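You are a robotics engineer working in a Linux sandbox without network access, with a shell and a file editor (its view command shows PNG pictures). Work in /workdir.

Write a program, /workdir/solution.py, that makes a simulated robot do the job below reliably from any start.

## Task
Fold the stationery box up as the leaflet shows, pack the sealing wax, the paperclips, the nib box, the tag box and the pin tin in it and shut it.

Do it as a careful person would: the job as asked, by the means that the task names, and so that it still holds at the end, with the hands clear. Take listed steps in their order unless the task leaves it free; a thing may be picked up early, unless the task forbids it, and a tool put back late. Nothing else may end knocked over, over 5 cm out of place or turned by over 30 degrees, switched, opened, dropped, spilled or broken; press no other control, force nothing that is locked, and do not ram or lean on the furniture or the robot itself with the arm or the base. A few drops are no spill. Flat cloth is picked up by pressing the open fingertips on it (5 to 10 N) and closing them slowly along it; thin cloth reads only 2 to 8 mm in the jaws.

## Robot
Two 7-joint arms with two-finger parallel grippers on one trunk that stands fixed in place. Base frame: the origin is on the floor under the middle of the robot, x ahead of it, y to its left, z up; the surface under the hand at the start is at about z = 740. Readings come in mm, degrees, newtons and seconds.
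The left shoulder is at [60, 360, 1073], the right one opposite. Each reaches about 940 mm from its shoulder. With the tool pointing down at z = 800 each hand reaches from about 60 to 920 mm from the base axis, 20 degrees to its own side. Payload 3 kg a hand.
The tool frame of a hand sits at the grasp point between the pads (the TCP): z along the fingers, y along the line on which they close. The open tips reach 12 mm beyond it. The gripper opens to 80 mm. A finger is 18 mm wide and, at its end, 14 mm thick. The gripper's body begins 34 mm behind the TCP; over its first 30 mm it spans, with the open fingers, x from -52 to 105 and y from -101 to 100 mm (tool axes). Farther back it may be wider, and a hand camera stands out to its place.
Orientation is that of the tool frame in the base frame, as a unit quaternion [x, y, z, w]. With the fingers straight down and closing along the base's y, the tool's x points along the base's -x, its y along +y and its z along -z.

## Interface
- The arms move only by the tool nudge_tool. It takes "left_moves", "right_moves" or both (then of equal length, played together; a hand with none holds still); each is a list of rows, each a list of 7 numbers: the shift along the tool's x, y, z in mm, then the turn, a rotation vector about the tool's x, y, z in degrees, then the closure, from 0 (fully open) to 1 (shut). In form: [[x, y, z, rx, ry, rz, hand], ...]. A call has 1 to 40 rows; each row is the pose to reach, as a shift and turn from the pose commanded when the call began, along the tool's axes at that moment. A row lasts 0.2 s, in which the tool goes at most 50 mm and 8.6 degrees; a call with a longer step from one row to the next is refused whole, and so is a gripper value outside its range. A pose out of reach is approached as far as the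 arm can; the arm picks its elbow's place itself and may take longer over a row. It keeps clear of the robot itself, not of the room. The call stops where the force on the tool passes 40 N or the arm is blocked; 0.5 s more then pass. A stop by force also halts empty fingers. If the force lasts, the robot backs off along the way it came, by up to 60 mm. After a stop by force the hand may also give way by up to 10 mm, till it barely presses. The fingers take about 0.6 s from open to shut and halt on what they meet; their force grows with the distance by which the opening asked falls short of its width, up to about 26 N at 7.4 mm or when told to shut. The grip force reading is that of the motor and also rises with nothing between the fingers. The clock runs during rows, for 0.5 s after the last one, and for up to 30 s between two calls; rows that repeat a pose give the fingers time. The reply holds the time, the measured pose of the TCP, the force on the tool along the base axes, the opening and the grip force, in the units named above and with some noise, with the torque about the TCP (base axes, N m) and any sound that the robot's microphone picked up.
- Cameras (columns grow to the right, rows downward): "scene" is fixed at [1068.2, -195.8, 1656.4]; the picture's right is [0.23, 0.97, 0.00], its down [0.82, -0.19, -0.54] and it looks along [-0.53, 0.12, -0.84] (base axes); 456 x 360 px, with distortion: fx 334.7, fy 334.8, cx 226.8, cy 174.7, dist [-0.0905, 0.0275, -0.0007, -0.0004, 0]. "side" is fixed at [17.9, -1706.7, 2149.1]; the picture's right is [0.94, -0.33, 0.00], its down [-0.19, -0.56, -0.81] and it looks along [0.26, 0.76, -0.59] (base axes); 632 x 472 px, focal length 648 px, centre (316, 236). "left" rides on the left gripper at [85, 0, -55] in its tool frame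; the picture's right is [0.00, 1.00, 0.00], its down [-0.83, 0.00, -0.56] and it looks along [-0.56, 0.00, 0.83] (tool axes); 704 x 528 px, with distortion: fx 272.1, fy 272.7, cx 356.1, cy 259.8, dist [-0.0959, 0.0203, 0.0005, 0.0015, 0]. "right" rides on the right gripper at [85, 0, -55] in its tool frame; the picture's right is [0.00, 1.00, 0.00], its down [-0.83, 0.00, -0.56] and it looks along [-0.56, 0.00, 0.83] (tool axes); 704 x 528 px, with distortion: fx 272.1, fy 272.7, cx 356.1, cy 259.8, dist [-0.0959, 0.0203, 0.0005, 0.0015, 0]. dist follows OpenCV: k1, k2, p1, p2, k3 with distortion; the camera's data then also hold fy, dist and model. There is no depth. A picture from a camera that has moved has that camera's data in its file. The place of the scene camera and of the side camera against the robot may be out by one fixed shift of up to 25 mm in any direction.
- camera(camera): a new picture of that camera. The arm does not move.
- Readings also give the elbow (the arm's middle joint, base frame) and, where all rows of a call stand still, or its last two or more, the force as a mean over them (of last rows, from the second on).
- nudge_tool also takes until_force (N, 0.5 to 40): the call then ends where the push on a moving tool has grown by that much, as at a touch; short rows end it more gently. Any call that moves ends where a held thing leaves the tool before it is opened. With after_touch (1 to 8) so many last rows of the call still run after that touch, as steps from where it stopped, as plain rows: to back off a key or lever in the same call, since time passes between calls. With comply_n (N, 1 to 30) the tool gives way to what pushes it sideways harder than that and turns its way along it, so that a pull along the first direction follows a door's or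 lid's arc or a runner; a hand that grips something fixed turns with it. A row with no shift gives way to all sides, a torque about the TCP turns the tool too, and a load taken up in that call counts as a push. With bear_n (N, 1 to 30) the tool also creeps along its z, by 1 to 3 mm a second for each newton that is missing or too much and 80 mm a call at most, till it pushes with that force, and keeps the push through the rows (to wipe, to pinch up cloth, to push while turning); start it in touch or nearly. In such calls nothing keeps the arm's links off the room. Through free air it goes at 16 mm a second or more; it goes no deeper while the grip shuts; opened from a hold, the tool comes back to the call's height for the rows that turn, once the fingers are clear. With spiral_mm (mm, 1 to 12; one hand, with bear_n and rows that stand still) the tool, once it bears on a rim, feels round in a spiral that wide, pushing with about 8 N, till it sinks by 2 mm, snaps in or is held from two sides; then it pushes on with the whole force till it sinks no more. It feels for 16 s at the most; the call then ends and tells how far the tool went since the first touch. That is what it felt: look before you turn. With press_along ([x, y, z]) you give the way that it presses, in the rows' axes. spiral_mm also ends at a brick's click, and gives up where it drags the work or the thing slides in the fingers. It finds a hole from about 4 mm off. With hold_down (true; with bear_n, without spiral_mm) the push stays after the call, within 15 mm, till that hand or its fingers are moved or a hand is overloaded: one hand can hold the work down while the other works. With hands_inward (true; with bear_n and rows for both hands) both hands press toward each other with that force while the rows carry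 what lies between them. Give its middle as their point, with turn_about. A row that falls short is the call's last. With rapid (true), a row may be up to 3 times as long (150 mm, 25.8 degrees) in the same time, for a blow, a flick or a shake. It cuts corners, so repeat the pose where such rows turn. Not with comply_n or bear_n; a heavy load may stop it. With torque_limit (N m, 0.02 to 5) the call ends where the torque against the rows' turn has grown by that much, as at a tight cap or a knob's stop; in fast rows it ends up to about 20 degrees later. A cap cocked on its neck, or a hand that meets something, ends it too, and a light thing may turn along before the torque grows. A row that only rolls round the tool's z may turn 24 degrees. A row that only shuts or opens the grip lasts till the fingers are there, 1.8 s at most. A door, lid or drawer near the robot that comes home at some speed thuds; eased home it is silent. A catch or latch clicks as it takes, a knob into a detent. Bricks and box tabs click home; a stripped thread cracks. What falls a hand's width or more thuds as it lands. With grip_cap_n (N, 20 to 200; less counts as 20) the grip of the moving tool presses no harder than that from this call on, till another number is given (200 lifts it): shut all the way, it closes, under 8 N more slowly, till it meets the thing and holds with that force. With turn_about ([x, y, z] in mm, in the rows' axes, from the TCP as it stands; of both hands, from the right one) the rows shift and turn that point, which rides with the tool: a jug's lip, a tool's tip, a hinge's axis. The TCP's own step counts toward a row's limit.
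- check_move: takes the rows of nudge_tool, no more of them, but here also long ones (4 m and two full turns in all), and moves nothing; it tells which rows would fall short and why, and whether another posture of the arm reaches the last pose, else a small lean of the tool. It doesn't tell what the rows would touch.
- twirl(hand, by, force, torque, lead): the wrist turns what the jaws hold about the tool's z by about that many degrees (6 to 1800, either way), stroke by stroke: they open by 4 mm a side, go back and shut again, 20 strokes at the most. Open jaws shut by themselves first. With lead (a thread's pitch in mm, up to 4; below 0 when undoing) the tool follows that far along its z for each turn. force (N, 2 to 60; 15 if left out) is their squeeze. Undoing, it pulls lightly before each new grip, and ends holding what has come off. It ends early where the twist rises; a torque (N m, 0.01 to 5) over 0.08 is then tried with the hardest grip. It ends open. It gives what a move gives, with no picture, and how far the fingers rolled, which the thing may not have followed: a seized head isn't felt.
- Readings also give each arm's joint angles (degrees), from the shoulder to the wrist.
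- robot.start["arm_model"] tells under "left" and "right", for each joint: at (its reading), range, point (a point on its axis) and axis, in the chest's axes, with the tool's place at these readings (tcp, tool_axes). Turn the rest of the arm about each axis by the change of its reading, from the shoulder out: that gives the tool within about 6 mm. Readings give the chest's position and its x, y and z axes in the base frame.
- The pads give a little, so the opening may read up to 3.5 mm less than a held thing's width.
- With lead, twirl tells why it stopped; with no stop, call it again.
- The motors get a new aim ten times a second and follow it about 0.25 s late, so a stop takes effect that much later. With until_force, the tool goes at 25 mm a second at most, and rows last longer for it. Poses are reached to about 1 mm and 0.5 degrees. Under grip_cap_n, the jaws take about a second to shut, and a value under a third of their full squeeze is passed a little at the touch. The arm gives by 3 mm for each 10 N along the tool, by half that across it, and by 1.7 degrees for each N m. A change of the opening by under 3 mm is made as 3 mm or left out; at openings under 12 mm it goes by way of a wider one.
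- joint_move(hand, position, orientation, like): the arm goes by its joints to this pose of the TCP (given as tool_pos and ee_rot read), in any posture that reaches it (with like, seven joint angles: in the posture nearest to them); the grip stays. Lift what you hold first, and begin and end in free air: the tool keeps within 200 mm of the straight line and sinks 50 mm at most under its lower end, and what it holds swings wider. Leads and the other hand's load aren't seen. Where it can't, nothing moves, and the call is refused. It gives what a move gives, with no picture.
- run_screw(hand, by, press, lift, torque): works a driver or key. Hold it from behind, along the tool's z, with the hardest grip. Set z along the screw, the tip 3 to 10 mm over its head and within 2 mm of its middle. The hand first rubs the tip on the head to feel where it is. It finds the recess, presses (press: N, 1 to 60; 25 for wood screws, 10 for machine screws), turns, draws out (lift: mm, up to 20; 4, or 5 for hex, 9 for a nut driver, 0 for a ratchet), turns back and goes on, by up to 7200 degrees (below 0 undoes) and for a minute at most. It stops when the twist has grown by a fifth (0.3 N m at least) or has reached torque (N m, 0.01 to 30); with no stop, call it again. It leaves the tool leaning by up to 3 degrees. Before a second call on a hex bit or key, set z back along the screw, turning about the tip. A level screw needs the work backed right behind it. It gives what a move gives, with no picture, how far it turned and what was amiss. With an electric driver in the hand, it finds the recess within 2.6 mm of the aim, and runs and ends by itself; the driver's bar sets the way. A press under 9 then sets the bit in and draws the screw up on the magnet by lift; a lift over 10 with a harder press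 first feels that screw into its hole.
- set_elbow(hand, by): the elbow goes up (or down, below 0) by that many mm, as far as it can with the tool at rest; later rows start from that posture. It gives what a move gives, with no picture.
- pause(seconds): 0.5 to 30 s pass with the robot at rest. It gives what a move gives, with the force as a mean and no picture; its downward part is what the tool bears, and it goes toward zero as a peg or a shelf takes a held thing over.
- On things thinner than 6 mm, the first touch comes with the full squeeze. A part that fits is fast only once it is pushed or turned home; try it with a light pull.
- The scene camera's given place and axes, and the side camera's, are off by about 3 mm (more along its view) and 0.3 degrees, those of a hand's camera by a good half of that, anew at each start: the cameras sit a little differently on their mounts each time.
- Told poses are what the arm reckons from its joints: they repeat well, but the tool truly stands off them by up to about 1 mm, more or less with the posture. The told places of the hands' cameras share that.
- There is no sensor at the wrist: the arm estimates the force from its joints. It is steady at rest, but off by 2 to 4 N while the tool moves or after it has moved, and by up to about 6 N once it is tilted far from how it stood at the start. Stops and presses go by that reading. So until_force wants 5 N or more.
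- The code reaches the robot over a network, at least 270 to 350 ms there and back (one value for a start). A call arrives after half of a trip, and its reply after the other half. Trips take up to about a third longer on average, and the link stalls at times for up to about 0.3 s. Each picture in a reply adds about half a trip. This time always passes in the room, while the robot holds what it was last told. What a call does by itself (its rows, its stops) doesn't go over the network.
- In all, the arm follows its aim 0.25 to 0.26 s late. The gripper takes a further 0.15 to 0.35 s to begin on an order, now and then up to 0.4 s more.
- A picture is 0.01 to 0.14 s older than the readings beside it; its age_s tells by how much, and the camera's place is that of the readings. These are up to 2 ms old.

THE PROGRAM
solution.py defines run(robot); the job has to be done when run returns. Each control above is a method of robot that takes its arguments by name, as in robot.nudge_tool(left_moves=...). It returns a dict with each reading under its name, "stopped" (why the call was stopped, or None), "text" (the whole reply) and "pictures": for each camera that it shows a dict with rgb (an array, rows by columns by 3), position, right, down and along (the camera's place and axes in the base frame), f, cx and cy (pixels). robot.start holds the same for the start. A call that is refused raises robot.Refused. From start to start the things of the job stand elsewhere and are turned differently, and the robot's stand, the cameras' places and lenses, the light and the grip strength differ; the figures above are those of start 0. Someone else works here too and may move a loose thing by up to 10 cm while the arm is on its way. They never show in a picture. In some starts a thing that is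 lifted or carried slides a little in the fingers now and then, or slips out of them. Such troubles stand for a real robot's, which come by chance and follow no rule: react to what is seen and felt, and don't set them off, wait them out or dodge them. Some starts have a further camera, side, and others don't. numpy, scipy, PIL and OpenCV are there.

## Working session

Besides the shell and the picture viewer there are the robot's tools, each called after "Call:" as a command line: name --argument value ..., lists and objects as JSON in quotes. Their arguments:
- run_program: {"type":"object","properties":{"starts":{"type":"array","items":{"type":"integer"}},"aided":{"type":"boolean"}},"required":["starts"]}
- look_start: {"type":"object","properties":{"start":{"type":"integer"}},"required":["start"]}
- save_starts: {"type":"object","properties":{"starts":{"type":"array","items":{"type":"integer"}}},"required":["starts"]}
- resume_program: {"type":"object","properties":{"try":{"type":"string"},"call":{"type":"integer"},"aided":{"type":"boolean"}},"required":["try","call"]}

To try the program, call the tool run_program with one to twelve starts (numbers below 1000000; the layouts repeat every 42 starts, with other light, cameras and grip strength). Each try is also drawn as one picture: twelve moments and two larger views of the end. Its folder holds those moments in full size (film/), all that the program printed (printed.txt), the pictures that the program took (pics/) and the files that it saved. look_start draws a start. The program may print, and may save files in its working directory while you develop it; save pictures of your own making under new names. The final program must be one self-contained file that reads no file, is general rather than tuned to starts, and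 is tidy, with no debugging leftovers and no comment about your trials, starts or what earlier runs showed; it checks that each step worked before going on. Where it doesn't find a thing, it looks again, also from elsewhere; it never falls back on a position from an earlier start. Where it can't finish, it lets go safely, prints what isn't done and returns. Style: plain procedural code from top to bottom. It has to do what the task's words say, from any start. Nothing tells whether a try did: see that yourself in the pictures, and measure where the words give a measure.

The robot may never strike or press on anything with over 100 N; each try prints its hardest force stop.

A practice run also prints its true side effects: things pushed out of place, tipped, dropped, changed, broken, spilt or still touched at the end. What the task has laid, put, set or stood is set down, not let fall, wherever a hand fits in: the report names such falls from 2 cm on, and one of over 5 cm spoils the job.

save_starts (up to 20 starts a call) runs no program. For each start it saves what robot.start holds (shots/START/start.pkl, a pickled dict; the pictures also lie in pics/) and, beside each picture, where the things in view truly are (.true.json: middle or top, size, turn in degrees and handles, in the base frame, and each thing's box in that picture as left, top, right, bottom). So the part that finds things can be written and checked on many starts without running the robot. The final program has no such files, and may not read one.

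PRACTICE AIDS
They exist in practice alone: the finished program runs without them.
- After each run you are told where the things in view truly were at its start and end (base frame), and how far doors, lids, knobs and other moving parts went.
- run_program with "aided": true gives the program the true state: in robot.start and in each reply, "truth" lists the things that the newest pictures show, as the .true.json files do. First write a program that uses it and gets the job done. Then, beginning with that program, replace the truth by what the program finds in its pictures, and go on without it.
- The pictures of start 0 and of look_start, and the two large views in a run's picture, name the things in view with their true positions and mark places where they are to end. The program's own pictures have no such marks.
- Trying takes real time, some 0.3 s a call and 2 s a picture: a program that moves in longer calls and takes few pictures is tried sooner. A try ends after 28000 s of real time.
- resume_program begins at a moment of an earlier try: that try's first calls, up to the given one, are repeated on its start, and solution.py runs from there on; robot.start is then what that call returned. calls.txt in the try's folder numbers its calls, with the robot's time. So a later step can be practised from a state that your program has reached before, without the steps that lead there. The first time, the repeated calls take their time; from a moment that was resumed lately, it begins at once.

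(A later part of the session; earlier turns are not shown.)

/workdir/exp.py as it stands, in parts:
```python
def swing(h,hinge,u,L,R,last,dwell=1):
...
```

```bash
cd /workdir && cat lib.py && cat mk.sh last.sh
```

```text
import numpy as np, cv2, json
from scipy.spatial.transform import Rotation as Rot
S={}
class Abort(Exception): pass
def run(robot):
    try: main(robot)
    except Abort: pass
def print(*a):
    with open('log.txt','a') as f: f.write(' '.join(map(str,a))+'\n')
np.set_printoptions(suppress=True,linewidth=200,formatter={'float_kind':lambda x:f'{x:.1f}'})
def V(*a): return np.array(a,float)
EX,EY,UP=np.eye(3)
TABLE=740
HANDS=('left','right')
def other(h): return HANDS[h=='left']
def rot(axis,a): return Rot.from_rotvec(np.radians(a)*np.array(axis,float)).as_matrix()
def cs(a): return np.cos(np.radians(a)),np.sin(np.radians(a))
def meas(h): return np.array(S['r'][h+'_tool_pos'],float), Rot.from_quat(S['r'][h+'_ee_rot']).as_matrix()
def force(h): return np.array(S['r'][h+'_force'],float)
def sync(h): S['cmd'][h]=meas(h)
def begin(robot):
    S['robot']=robot; S['r']=robot.start
    if 'left_tool_pos' not in S['r']: S['r']=robot.pause(seconds=0.5)
    S['cmd']={h:meas(h) for h in HANDS}
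    S['g']={h:(1. if S['r'][h+'_grip_width']<2 else max(0,round(1-S['r'][h+'_grip_width']/80,3))) for h in HANDS}
def rows_of(h,path,step,turn):
    p0,R0=S['cmd'][h]; out=[]
    for p,R,*g in path:
        w=Rot.from_matrix(R@R0.T).as_rotvec()
        n=int(max(1,np.ceil(np.linalg.norm(p-p0)/step),np.ceil(np.degrees(np.linalg.norm(w))/turn)))
        gg=g[0] if g else (out[-1][2] if out else S['g'][h])
        out+=[(p0+(p-p0)*k/n,Rot.from_rotvec(w*k/n).as_matrix()@R0,gg) for k in range(1,n+1)]
        p0,R0=p,R
    return out
def move(paths,step=40,turn=7.5,settle=0,**kw):
    rows={h:rows_of(h,p,step,turn) for h,p in paths.items()}
    n=max(len(v) for v in rows.values())+settle
    for v in rows.values(): v+=[v[-1]]*(n-len(v))
    for a in range(0,n,40):
        args={}
        for h,v in rows.items():
            p0,R0=S['cmd'][h]
            args[h+'_moves']=[[*map(float,R0.T@(p-p0)),*map(float,Rot.from_matrix(R0.T@R).as_rotvec(degrees=True)),float(g)] for p,R,g in v[a:a+40]]
        r=S['r']=S['robot'].nudge_tool(**args,**kw); S['n']=S.get('n',0)+1
        short='out of reach' in r['text']
        for h,v in rows.items():
            p,R,g=v[a:a+40][-1]; S['cmd'][h]=(p,R); S['g'][h]=g
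            if r['stopped'] or short or 'bear_n' in kw: sync(h)
        extra=[l for l in r['text'].split('\n') if l.split(':')[0] not in KNOWN]
        if extra: print('   !',r['t'],[e.split('; the commanded')[0][:200] for e in extra])
        if short or (r['stopped'] and 'until_force' not in kw):
            for h in HANDS: print('    ',h,'elbow',r[h+'_elbow'],'q',r[h+'_joint angles'])
            show('ABORT',*HANDS); raise Abort
        if r['stopped']: return r['stopped']
KNOWN={'stops so far'}|{h+k for h in HANDS for k in('_tool_pos','_ee_rot','_force','_still pressing with','_mean force','_moment','_grip_width','_grip_force','_joint angles','_elbow'," joints allow a turn about the tool's z of")}|{'t','chest position','chest axes'}
def snap(c):
    r=S['robot'].camera(camera=c); S['last_truth']=r.get('truth'); return r['pictures'][c]
def angles(tr=None):
    tr=tr if tr is not None else S['r'].get('truth',[])
    o=[]
    for t in tr or []:
        n=t['name'].replace('stationery box ','')
        if 'now' in t and abs(t['now'])>=0.5: o.append(''.join(w[0] for w in n.split())+('p' if n=='lid flap' else '')+f"={t['now']:.0f}")
        elif n=='stationery box': o.append(f"@{t['centre'][0]:.0f},{t['centre'][1]:.0f},{t['yaw']:.0f}"+(f",tilt{t['tilt']}" if t['tilt'] else ''))
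    return ' '.join(sorted(o))
def look(c):
    snap(c); print('   seen',c,angles(S['last_truth']))
def W(p): return S['B'][0]+S['B'][1]@np.array(p,float)
def show(tag,*hs):
    s=f"{S['r']['t']:.1f} {tag}"
    for h in hs:
        p,R=meas(h); c,B=S['B']
        s+=f" | {h[0]} {B.T@(p+12*R[:,2]-c)} F{B.T@force(h)}"+(f" w{S['r'][h+'_grip_width']}" if S['r'][h+'_grip_width']>1 else '')
    print(s,'|',angles())
def frame(x,y,yaw): S['B']=(V(x,y,TABLE),rot(UP,yaw))
def true_frame():
    tr={t['name'].replace('stationery box ',''):t for t in S['r']['truth']}
    if 'stationery box' not in tr: return
    c=np.array(tr['stationery box']['centre'][:2]); y0=tr['stationery box']['yaw']
    P={'back wall':(0,81.5),'front wall':(0,-81.5),'left side':(-96.5,0),'right side':(96.5,0)}
    a=[(0,0)]+[P[n] for n in P if n in tr]; b=[c]+[tr[n]['pivot'][:2] for n in P if n in tr]
    a=np.array(a,float);b=np.array(b,float);a0=a-a.mean(0);b0=b-b.mean(0)
    yaw=np.degrees(np.arctan2((a0[:,0]*b0[:,1]-a0[:,1]*b0[:,0]).sum(),(a0*b0).sum())) if len(a)>2 else y0
    c=b.mean(0)-rot(UP,yaw)[:2,:2]@a.mean(0)
    frame(c[0],c[1],yaw)
def hand_at(d): return 'left' if (S['B'][1]@d)[1]>0 else 'right'
def near(): return -EX*np.sign(S['B'][1][0,0])
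def attitude(cam,toward=EX,lean=0):
    return rot(np.cross(UP,toward),lean)@np.column_stack([cam,np.cross(cam,UP),-UP])
def tip(p,R,off=(0,0,12)): return W(np.array(p,float)-R@np.array(off,float)),S['B'][1]@R
def where(h,off=(0,0,12)):
    p,R=meas(h); return S['B'][1].T@(p+R@np.array(off,float)-S['B'][0])
def along(h,d): return [float(x) for x in S['cmd'][h][1].T@S['B'][1]@np.array(d,float)]
def corner(R,u,w=0):
    return max((V(x,y,12) for x in(-9,9) for y in(-14-w/2,14+w/2)),key=lambda o:(R@o)@(u-UP))
def go(paths,**kw): return move(paths,settle=1,**kw)
def rise(h,z):
    p,R=S['cmd'][h]; return (V(p[0],p[1],max(p[2],TABLE+z)),R)
def heading(h,R):
    s=1 if h=='left' else -1
    return (np.degrees(np.arctan2(s*R[1,0],-R[0,0]))+100)%360-100
def fly(h,pose,g,z=110):
    up=rise(h,z); top=V(*pose[0][:2],max(pose[0][2],TABLE+z))
    a,b=heading(h,up[1]),heading(h,pose[1]); path=[up]
    if abs(a-b)>100:
        for k in(1/3,2/3):
            c,s=cs(a+(b-a)*k); path.append((up[0]+(top-up[0])*k,attitude(V(-c,s if h=='left' else -s,0))))
    return path+[(top,pose[1],g),(*pose,g)]
def hold(h,n=25):
    move({h:[S['cmd'][h]]*7},bear_n=n,hold_down=True,press_along=along(h,-UP))
def park_of(h,z=140):
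    return W((EY if hand_at(EY)==h else -EY)*210+z*UP)
def come(poses,z=100):
    """poses {hand:(pose,g)}: by way of the parking places to above the poses"""
    go({h:fly(h,(park_of(h),p[1]),g,130)+[(V(p[0][0],p[0][1],max(p[0][2],TABLE+z)),p[1])] for h,(p,g) in poses.items()} if len(poses)==1 else {h:fly(h,(park_of(h),p[1]),g,130) for h,(p,g) in poses.items()})
    if len(poses)>1: go({h:[(V(p[0][0],p[0][1],max(p[0][2],TABLE+z)),p[1])] for h,(p,g) in poses.items()})
def own(h): return (EY if hand_at(EY)==h else -EY)
def unit(v): return v/np.linalg.norm(v)
def ang(name):
    for t in S['r']['truth']:
        if t['name']=='stationery box '+name: return t['now']
def lowest(R,w=0): return min((R@V(x,y,12))[2] for x in(-9,9) for y in(-14-w/2,14+w/2))-(R@V(0,0,12))[2]
def stand(p,R,w,z=2.8): return tip(p+(z-lowest(R,w))*UP,R)
def felt(h): return S['B'][1].T@force(h)
def press(H,pose,n=24):
    go({H:[(pose[0]+5*UP,pose[1])]}); f0=force(H)[2]; d=n/3.
    for _ in range(3):
        move({H:[(pose[0]-d*UP,pose[1])]},step=3,settle=1); miss=n-force(H)[2]+f0
        if abs(miss)<3: break
        d+=np.clip(miss/2.4,-4,4)
    show(f'hold {d:.0f}',H)
def arc(hinge,u,R,radii,angles_):
    off=corner(R,u)
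    return [tip(hinge+r*(-u*cs(a)[0]+UP*cs(a)[1])-0.5*UP,R,off) for r,a in zip(radii,angles_)]
def to_edge(h,hinge,u,L,R):
    p=arc(hinge,u,R,[L+6],[0])[0]
    move({h:[(p[0]+8*UP,R if 0 else p[1])]},step=20); go({h:[p]},step=4)
def lift(h,hinge,u,L,R,last=34,pre=8):
    to_edge(h,hinge,u,L,R)
    move({h:arc(hinge+pre*u,u,R,[L],[0])},step=3,settle=1); show('push',h)
    move({h:arc(hinge+pre*u,u,R,[L]*8,np.linspace(0,last,8))},step=5,settle=1); show('lift',h)
    move({h:arc(hinge,u,R,[L+12],[last])},step=10); show('released')
def swing(h,hinge,u,L,R,last,dwell=1):
    to_edge(h,hinge,u,L,R)
    A=np.array([0,*np.linspace(0,last,int(last/6)+1)])
    move({h:arc(hinge,u,R,np.interp(A,[60,110],[L-6,L-8]),A)},step=7,settle=dwell); show(f'swing {last}',h)
    back=[a for a in(130,110,90) if a<last]
    move({h:arc(hinge,u,R,[L-8]*len(back)+[L+12],back+[35])},step=15); show('released')
def fold_side(out,a1=158):
    u=-out; h=hand_at(out); H=other(h); o=own(h)
    R=attitude(near(),o,15); hinge=96.5*out+60*o
    ph,g=(stand(45*u-45*o,attitude(-o,-o,20),80),0) if out@near()>0 else (stand(25*u-70*o,attitude(u),80),0)
    come({H:(ph,g),h:(tip(hinge-56*u+12*UP,R,corner(R,u)),1)})
    press(H,ph)
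    snap(h); true_frame()
    lift(h,hinge,u,48.5,R); true_frame()
    swing(h,hinge,u,48.5,R,a1,dwell=4)
def fold_ear(h,out,end,a1,lean=8):
    R=attitude(near(),unit(6*out+20*end),21); path=[]
    c,s=cs(lean); up=out*s+UP*c; inn=-out*c+UP*s
    hinge=96.5*out+78.1*end+1.4*UP
    for a in np.linspace(-40,a1,20):
        c,s=cs(a)
        d=inn*s+end*c; n=-inn*c+end*s
        off=corner(R,-end+(-out if a<90 else out)+UP)
        r=np.interp(a,[0,90],[48,44]) if a<90 else np.interp(a,[90,140],[26,30])
        path.append(tip(hinge+16*up+r*d+1.4*n,R,off))
    move({h:fly(h,path[0],1,70)})
    move({h:path},step=10,settle=2); show(f'ear {out[0]} {end[1]}',h)
    move({h:path[-2:8:-2]+[(path[8][0]+55*UP,path[8][1])]},step=20); show('released')
def check(paths):
    args={}
    n=max(len(v) for v in paths.values())
    for h,v in paths.items():
        p0,R0=S['cmd'][h]; v=v+[v[-1]]*(n-len(v))
        args[h+'_moves']=[[*map(float,R0.T@(p-p0)),*map(float,Rot.from_matrix(R0.T@R).as_rotvec(degrees=True)),float(g)] for p,R,g in v]
    return S['robot'].check_move(**args)['text']
#!/bin/bash
cat lib.py ${1:-exp.py} > solution.py
#!/bin/bash
for d in $(ls -d /workdir/runs/* | sort -V | tail -${1:-1}); do echo $d; cat $d/log.txt; done
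```

```bash
cd /workdir && echo ---- exp_sides && cat exp_sides.py && echo ---- exp_front && cat exp_front.py && echo ---- exp_front2 && cat exp_front2.py && echo ---- exp && cat exp.py && echo --- geo && cat geo.py; ls; ls runs | tail -8
```

```text
---- exp_sides
def main(robot):
    begin(robot); true_frame()
    fold_side(near()); fold_side(-near()); look('scene')
    for end in(-EY,EY):
        h=hand_at(end); H=other(h)
        ph=stand(-end*155,attitude(-end,-end,15),72)
        come({H:(ph,0.1),h:(tip(110*end+100*UP,attitude(near())),1)}); press(H,ph,16)
        for out in(near(),-near()):
            snap(h); true_frame(); fold_ear(h,out,end,140); look(h)
    go({h:[rise(h,130)] for h in HANDS})
    look('left'); look('right'); look('scene')
---- exp_front
def main(robot):
    begin(robot); snap('scene'); S['r']=robot.pause(seconds=.5); true_frame()
    h=hand_at(-EY); H=other(h); u=EY
    ph=stand(V(0,45,0),attitude(EY,EY,12),80)
    R=attitude(-EY,near(),12)
    come({H:(ph,0),h:(tip(V(0,-200,20),R),1)}); press(H,ph,20)
    snap(h); true_frame()
    lift(h,V(0,-133,0),u,49.5,R,50,7); snap(h); true_frame()
    hinge=V(0,-81.5,0)
    to_edge(h,hinge,u,101,R)
    R2=attitude(-EY,-EY,22); off=corner(R,u)
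    P=lambda y,z,R:tip(hinge+V(0,y,z),R,V(-9,0,12))
    move({h:arc(hinge,u,R,[96]*5,[0,5,10,15,20])},step=7); show('20',h)
    for y,z in((-76,52),(-52,70),(-25,78),(0,78),(20,70),(30,58),(28,45),(20,35)):
        move({h:[P(y,z,R2)]},step=8); show(f'{y} {z}',h)
    move({h:[P(20,60,R2),P(-20,100,R2)]},step=10); show('released',h)
    snap(h); snap(H); look('scene')
---- exp_front2
def main(robot):
    begin(robot); true_frame()
    h=hand_at(-EY); H=other(h); u=EY
    R=attitude(-EY,near(),12); hinge=V(0,-81.5,0)
    move({h:arc(hinge,u,R,[104,96,96,96,96],[1.5,1.5,5,12,20])},step=3); show('20',h)
    R2=attitude(-EY,-EY,22)
    P=lambda y,z,R:tip(hinge+V(0,y,z),R,V(-9,0,12))
    for y,z in((-76,52),(-52,70),(-25,78),(0,78),(20,70),(30,58),(28,45),(20,35)):
        move({h:[P(y,z,R2)]},step=8); show(f'{y} {z}',h)
    move({h:[P(20,60,R2),P(-20,100,R2)]},step=10); show('released',h)
    snap(h); snap(H); look('scene')
---- exp
def swing(h,hinge,u,L,R,last,dwell=1):
    to_edge(h,hinge,u,L,R)
    top=130 if u@near()<0 else 100
    A=np.array([0,*np.linspace(0,top,25)])
    move({h:arc(hinge,u,R,np.interp(A,[60,110],[L-6,L-8]),A)},step=6,settle=1); show('top',h)
    for t in (0.5,3,10,30,30):
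        S['r']=S['robot'].pause(seconds=t); show(f'dwell {t}',h)
        go({h:arc(hinge,u,R,[L-8]*2+[L+5],[90,70,35])},step=15); show('released')
        go({h:arc(hinge,u,R,[L-8]*5,[40,70,90,(90+top)/2,top])},step=8)
    go({h:arc(hinge,u,R,[L-8]*2+[L+12],[100,90,35])},step=15); show('released')
    S['r']=S['robot'].pause(seconds=30); show('after 30')
def main(robot):
    begin(robot); true_frame()
    fold_side(near()); fold_side(-near()); look('scene')
--- geo
import json,glob,numpy as np,cv2,collections
A=collections.defaultdict(lambda:collections.defaultdict(list))
for s in range(46):
    T={}
    for f in glob.glob(f'shots/{s}/pics/*.true.json'):
        for t in json.load(open(f))['things']: T[t['name']]=t
    b=T['stationery box']; c=np.array(b['centre'])
    ax=[t for n,t in T.items() if n in('stationery box lid','stationery box back wall')]
    far=[t for n,t in T.items() if n in('stationery box lid',)]
    yaw=np.radians(b['yaw'])
    if far:
        d=np.array(far[0]['centre'])-c; yaw=np.arctan2(d[1],d[0])-np.pi/2
    R=np.array([[np.cos(yaw),-np.sin(yaw),0],[np.sin(yaw),np.cos(yaw),0],[0,0,1]])
    for n,t in T.items():
        if 'pivot' in t:
            for k in('centre','pivot'): A[n][k].append(R.T@(np.array(t[k])-c))
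            A[n]['axis'].append(R.T@np.array(t['axis']))
            if 'handles' in t: A[n]['h'].append(R.T@(np.array(t['handles'][0])-c))
for n in A: print(n[15:].ljust(16),len(A[n]['axis']),{k:np.round(np.mean(v,0),1).tolist() for k,v in A[n].items()})
def proj(cam,P):
    d=P-np.array(cam['position']); x=d@np.array(cam['right']);y=d@np.array(cam['down']);z=d@np.array(cam['along'])
    x=x/z;y=y/z
    k1,k2,p1,p2,k3=cam.get('dist',[0]*5); r2=x*x+y*y; f=1+k1*r2+k2*r2**2
    return (x*f+2*p1*x*y+p2*(r2+2*x*x))*cam['f']+cam['cx'],(y*f+p1*(r2+2*y*y)+2*p2*x*y)*cam.get('fy',cam['f'])+cam['cy']
yaw=np.radians(-8.4);c=np.array([555.7,-34.7,742.8]);S=2.6
v,u=np.meshgrid(np.arange(-200*S,350*S)/S,np.arange(-170*S,170*S)/S)
P=c+u[...,None]*np.array([np.cos(yaw),np.sin(yaw),0])+v[...,None]*np.array([-np.sin(yaw),np.cos(yaw),0])
cam=json.load(open('runs/005_start0/pics/017_left.json'));im=cv2.imread('runs/005_start0/pics/017_left.png')
mx,my=proj(cam,P);o=cv2.remap(im,mx.astype('f4'),my.astype('f4'),cv2.INTER_CUBIC)
for k in range(-200,350,50): cv2.line(o,(int((k+200)*S),0),(int((k+200)*S),15),(0,0,255));cv2.putText(o,str(k),(int((k+200)*S),28),0,.5,(0,0,255))
for k in range(-150,170,50): cv2.line(o,(0,int((k+170)*S)),(15,int((k+170)*S)),(0,0,255));cv2.putText(o,str(k),(16,int((k+170)*S)),0,.5,(0,0,255))
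cv2.imwrite('pics/a.png',o)
exp.py
exp_front.py
exp_front2.py
exp_sides.py
geo.py
last.sh
lay.py
lib.py
lib_old.py
mk.sh
mont.py
pics
runs
shots
solution.py
start0
summ.py
035_start0
036_start0
037_start0
038_start0
039_start0
040_start0
041_start0
042_start0
```

```bash
cd /workdir && ls runs/041_start0 runs/041_start0/pics runs/038_start0 && cat runs/038_start0/log.txt && cat runs/041_start0/log.txt && cat runs/042_start0/log.txt
```

```text
runs/038_start0:
calls.txt
film
film.png
log.txt
pics
printed.txt
solution.py

runs/041_start0:
calls.txt
film
film.png
log.txt
printed.txt
solution.pyls: cannot access 'runs/041_start0/pics': No such file or directory
```

View /workdir/start0/pics/000_left.png

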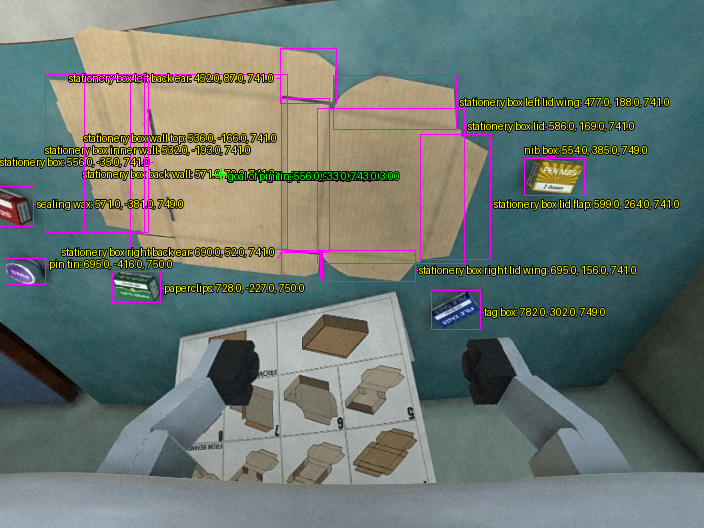

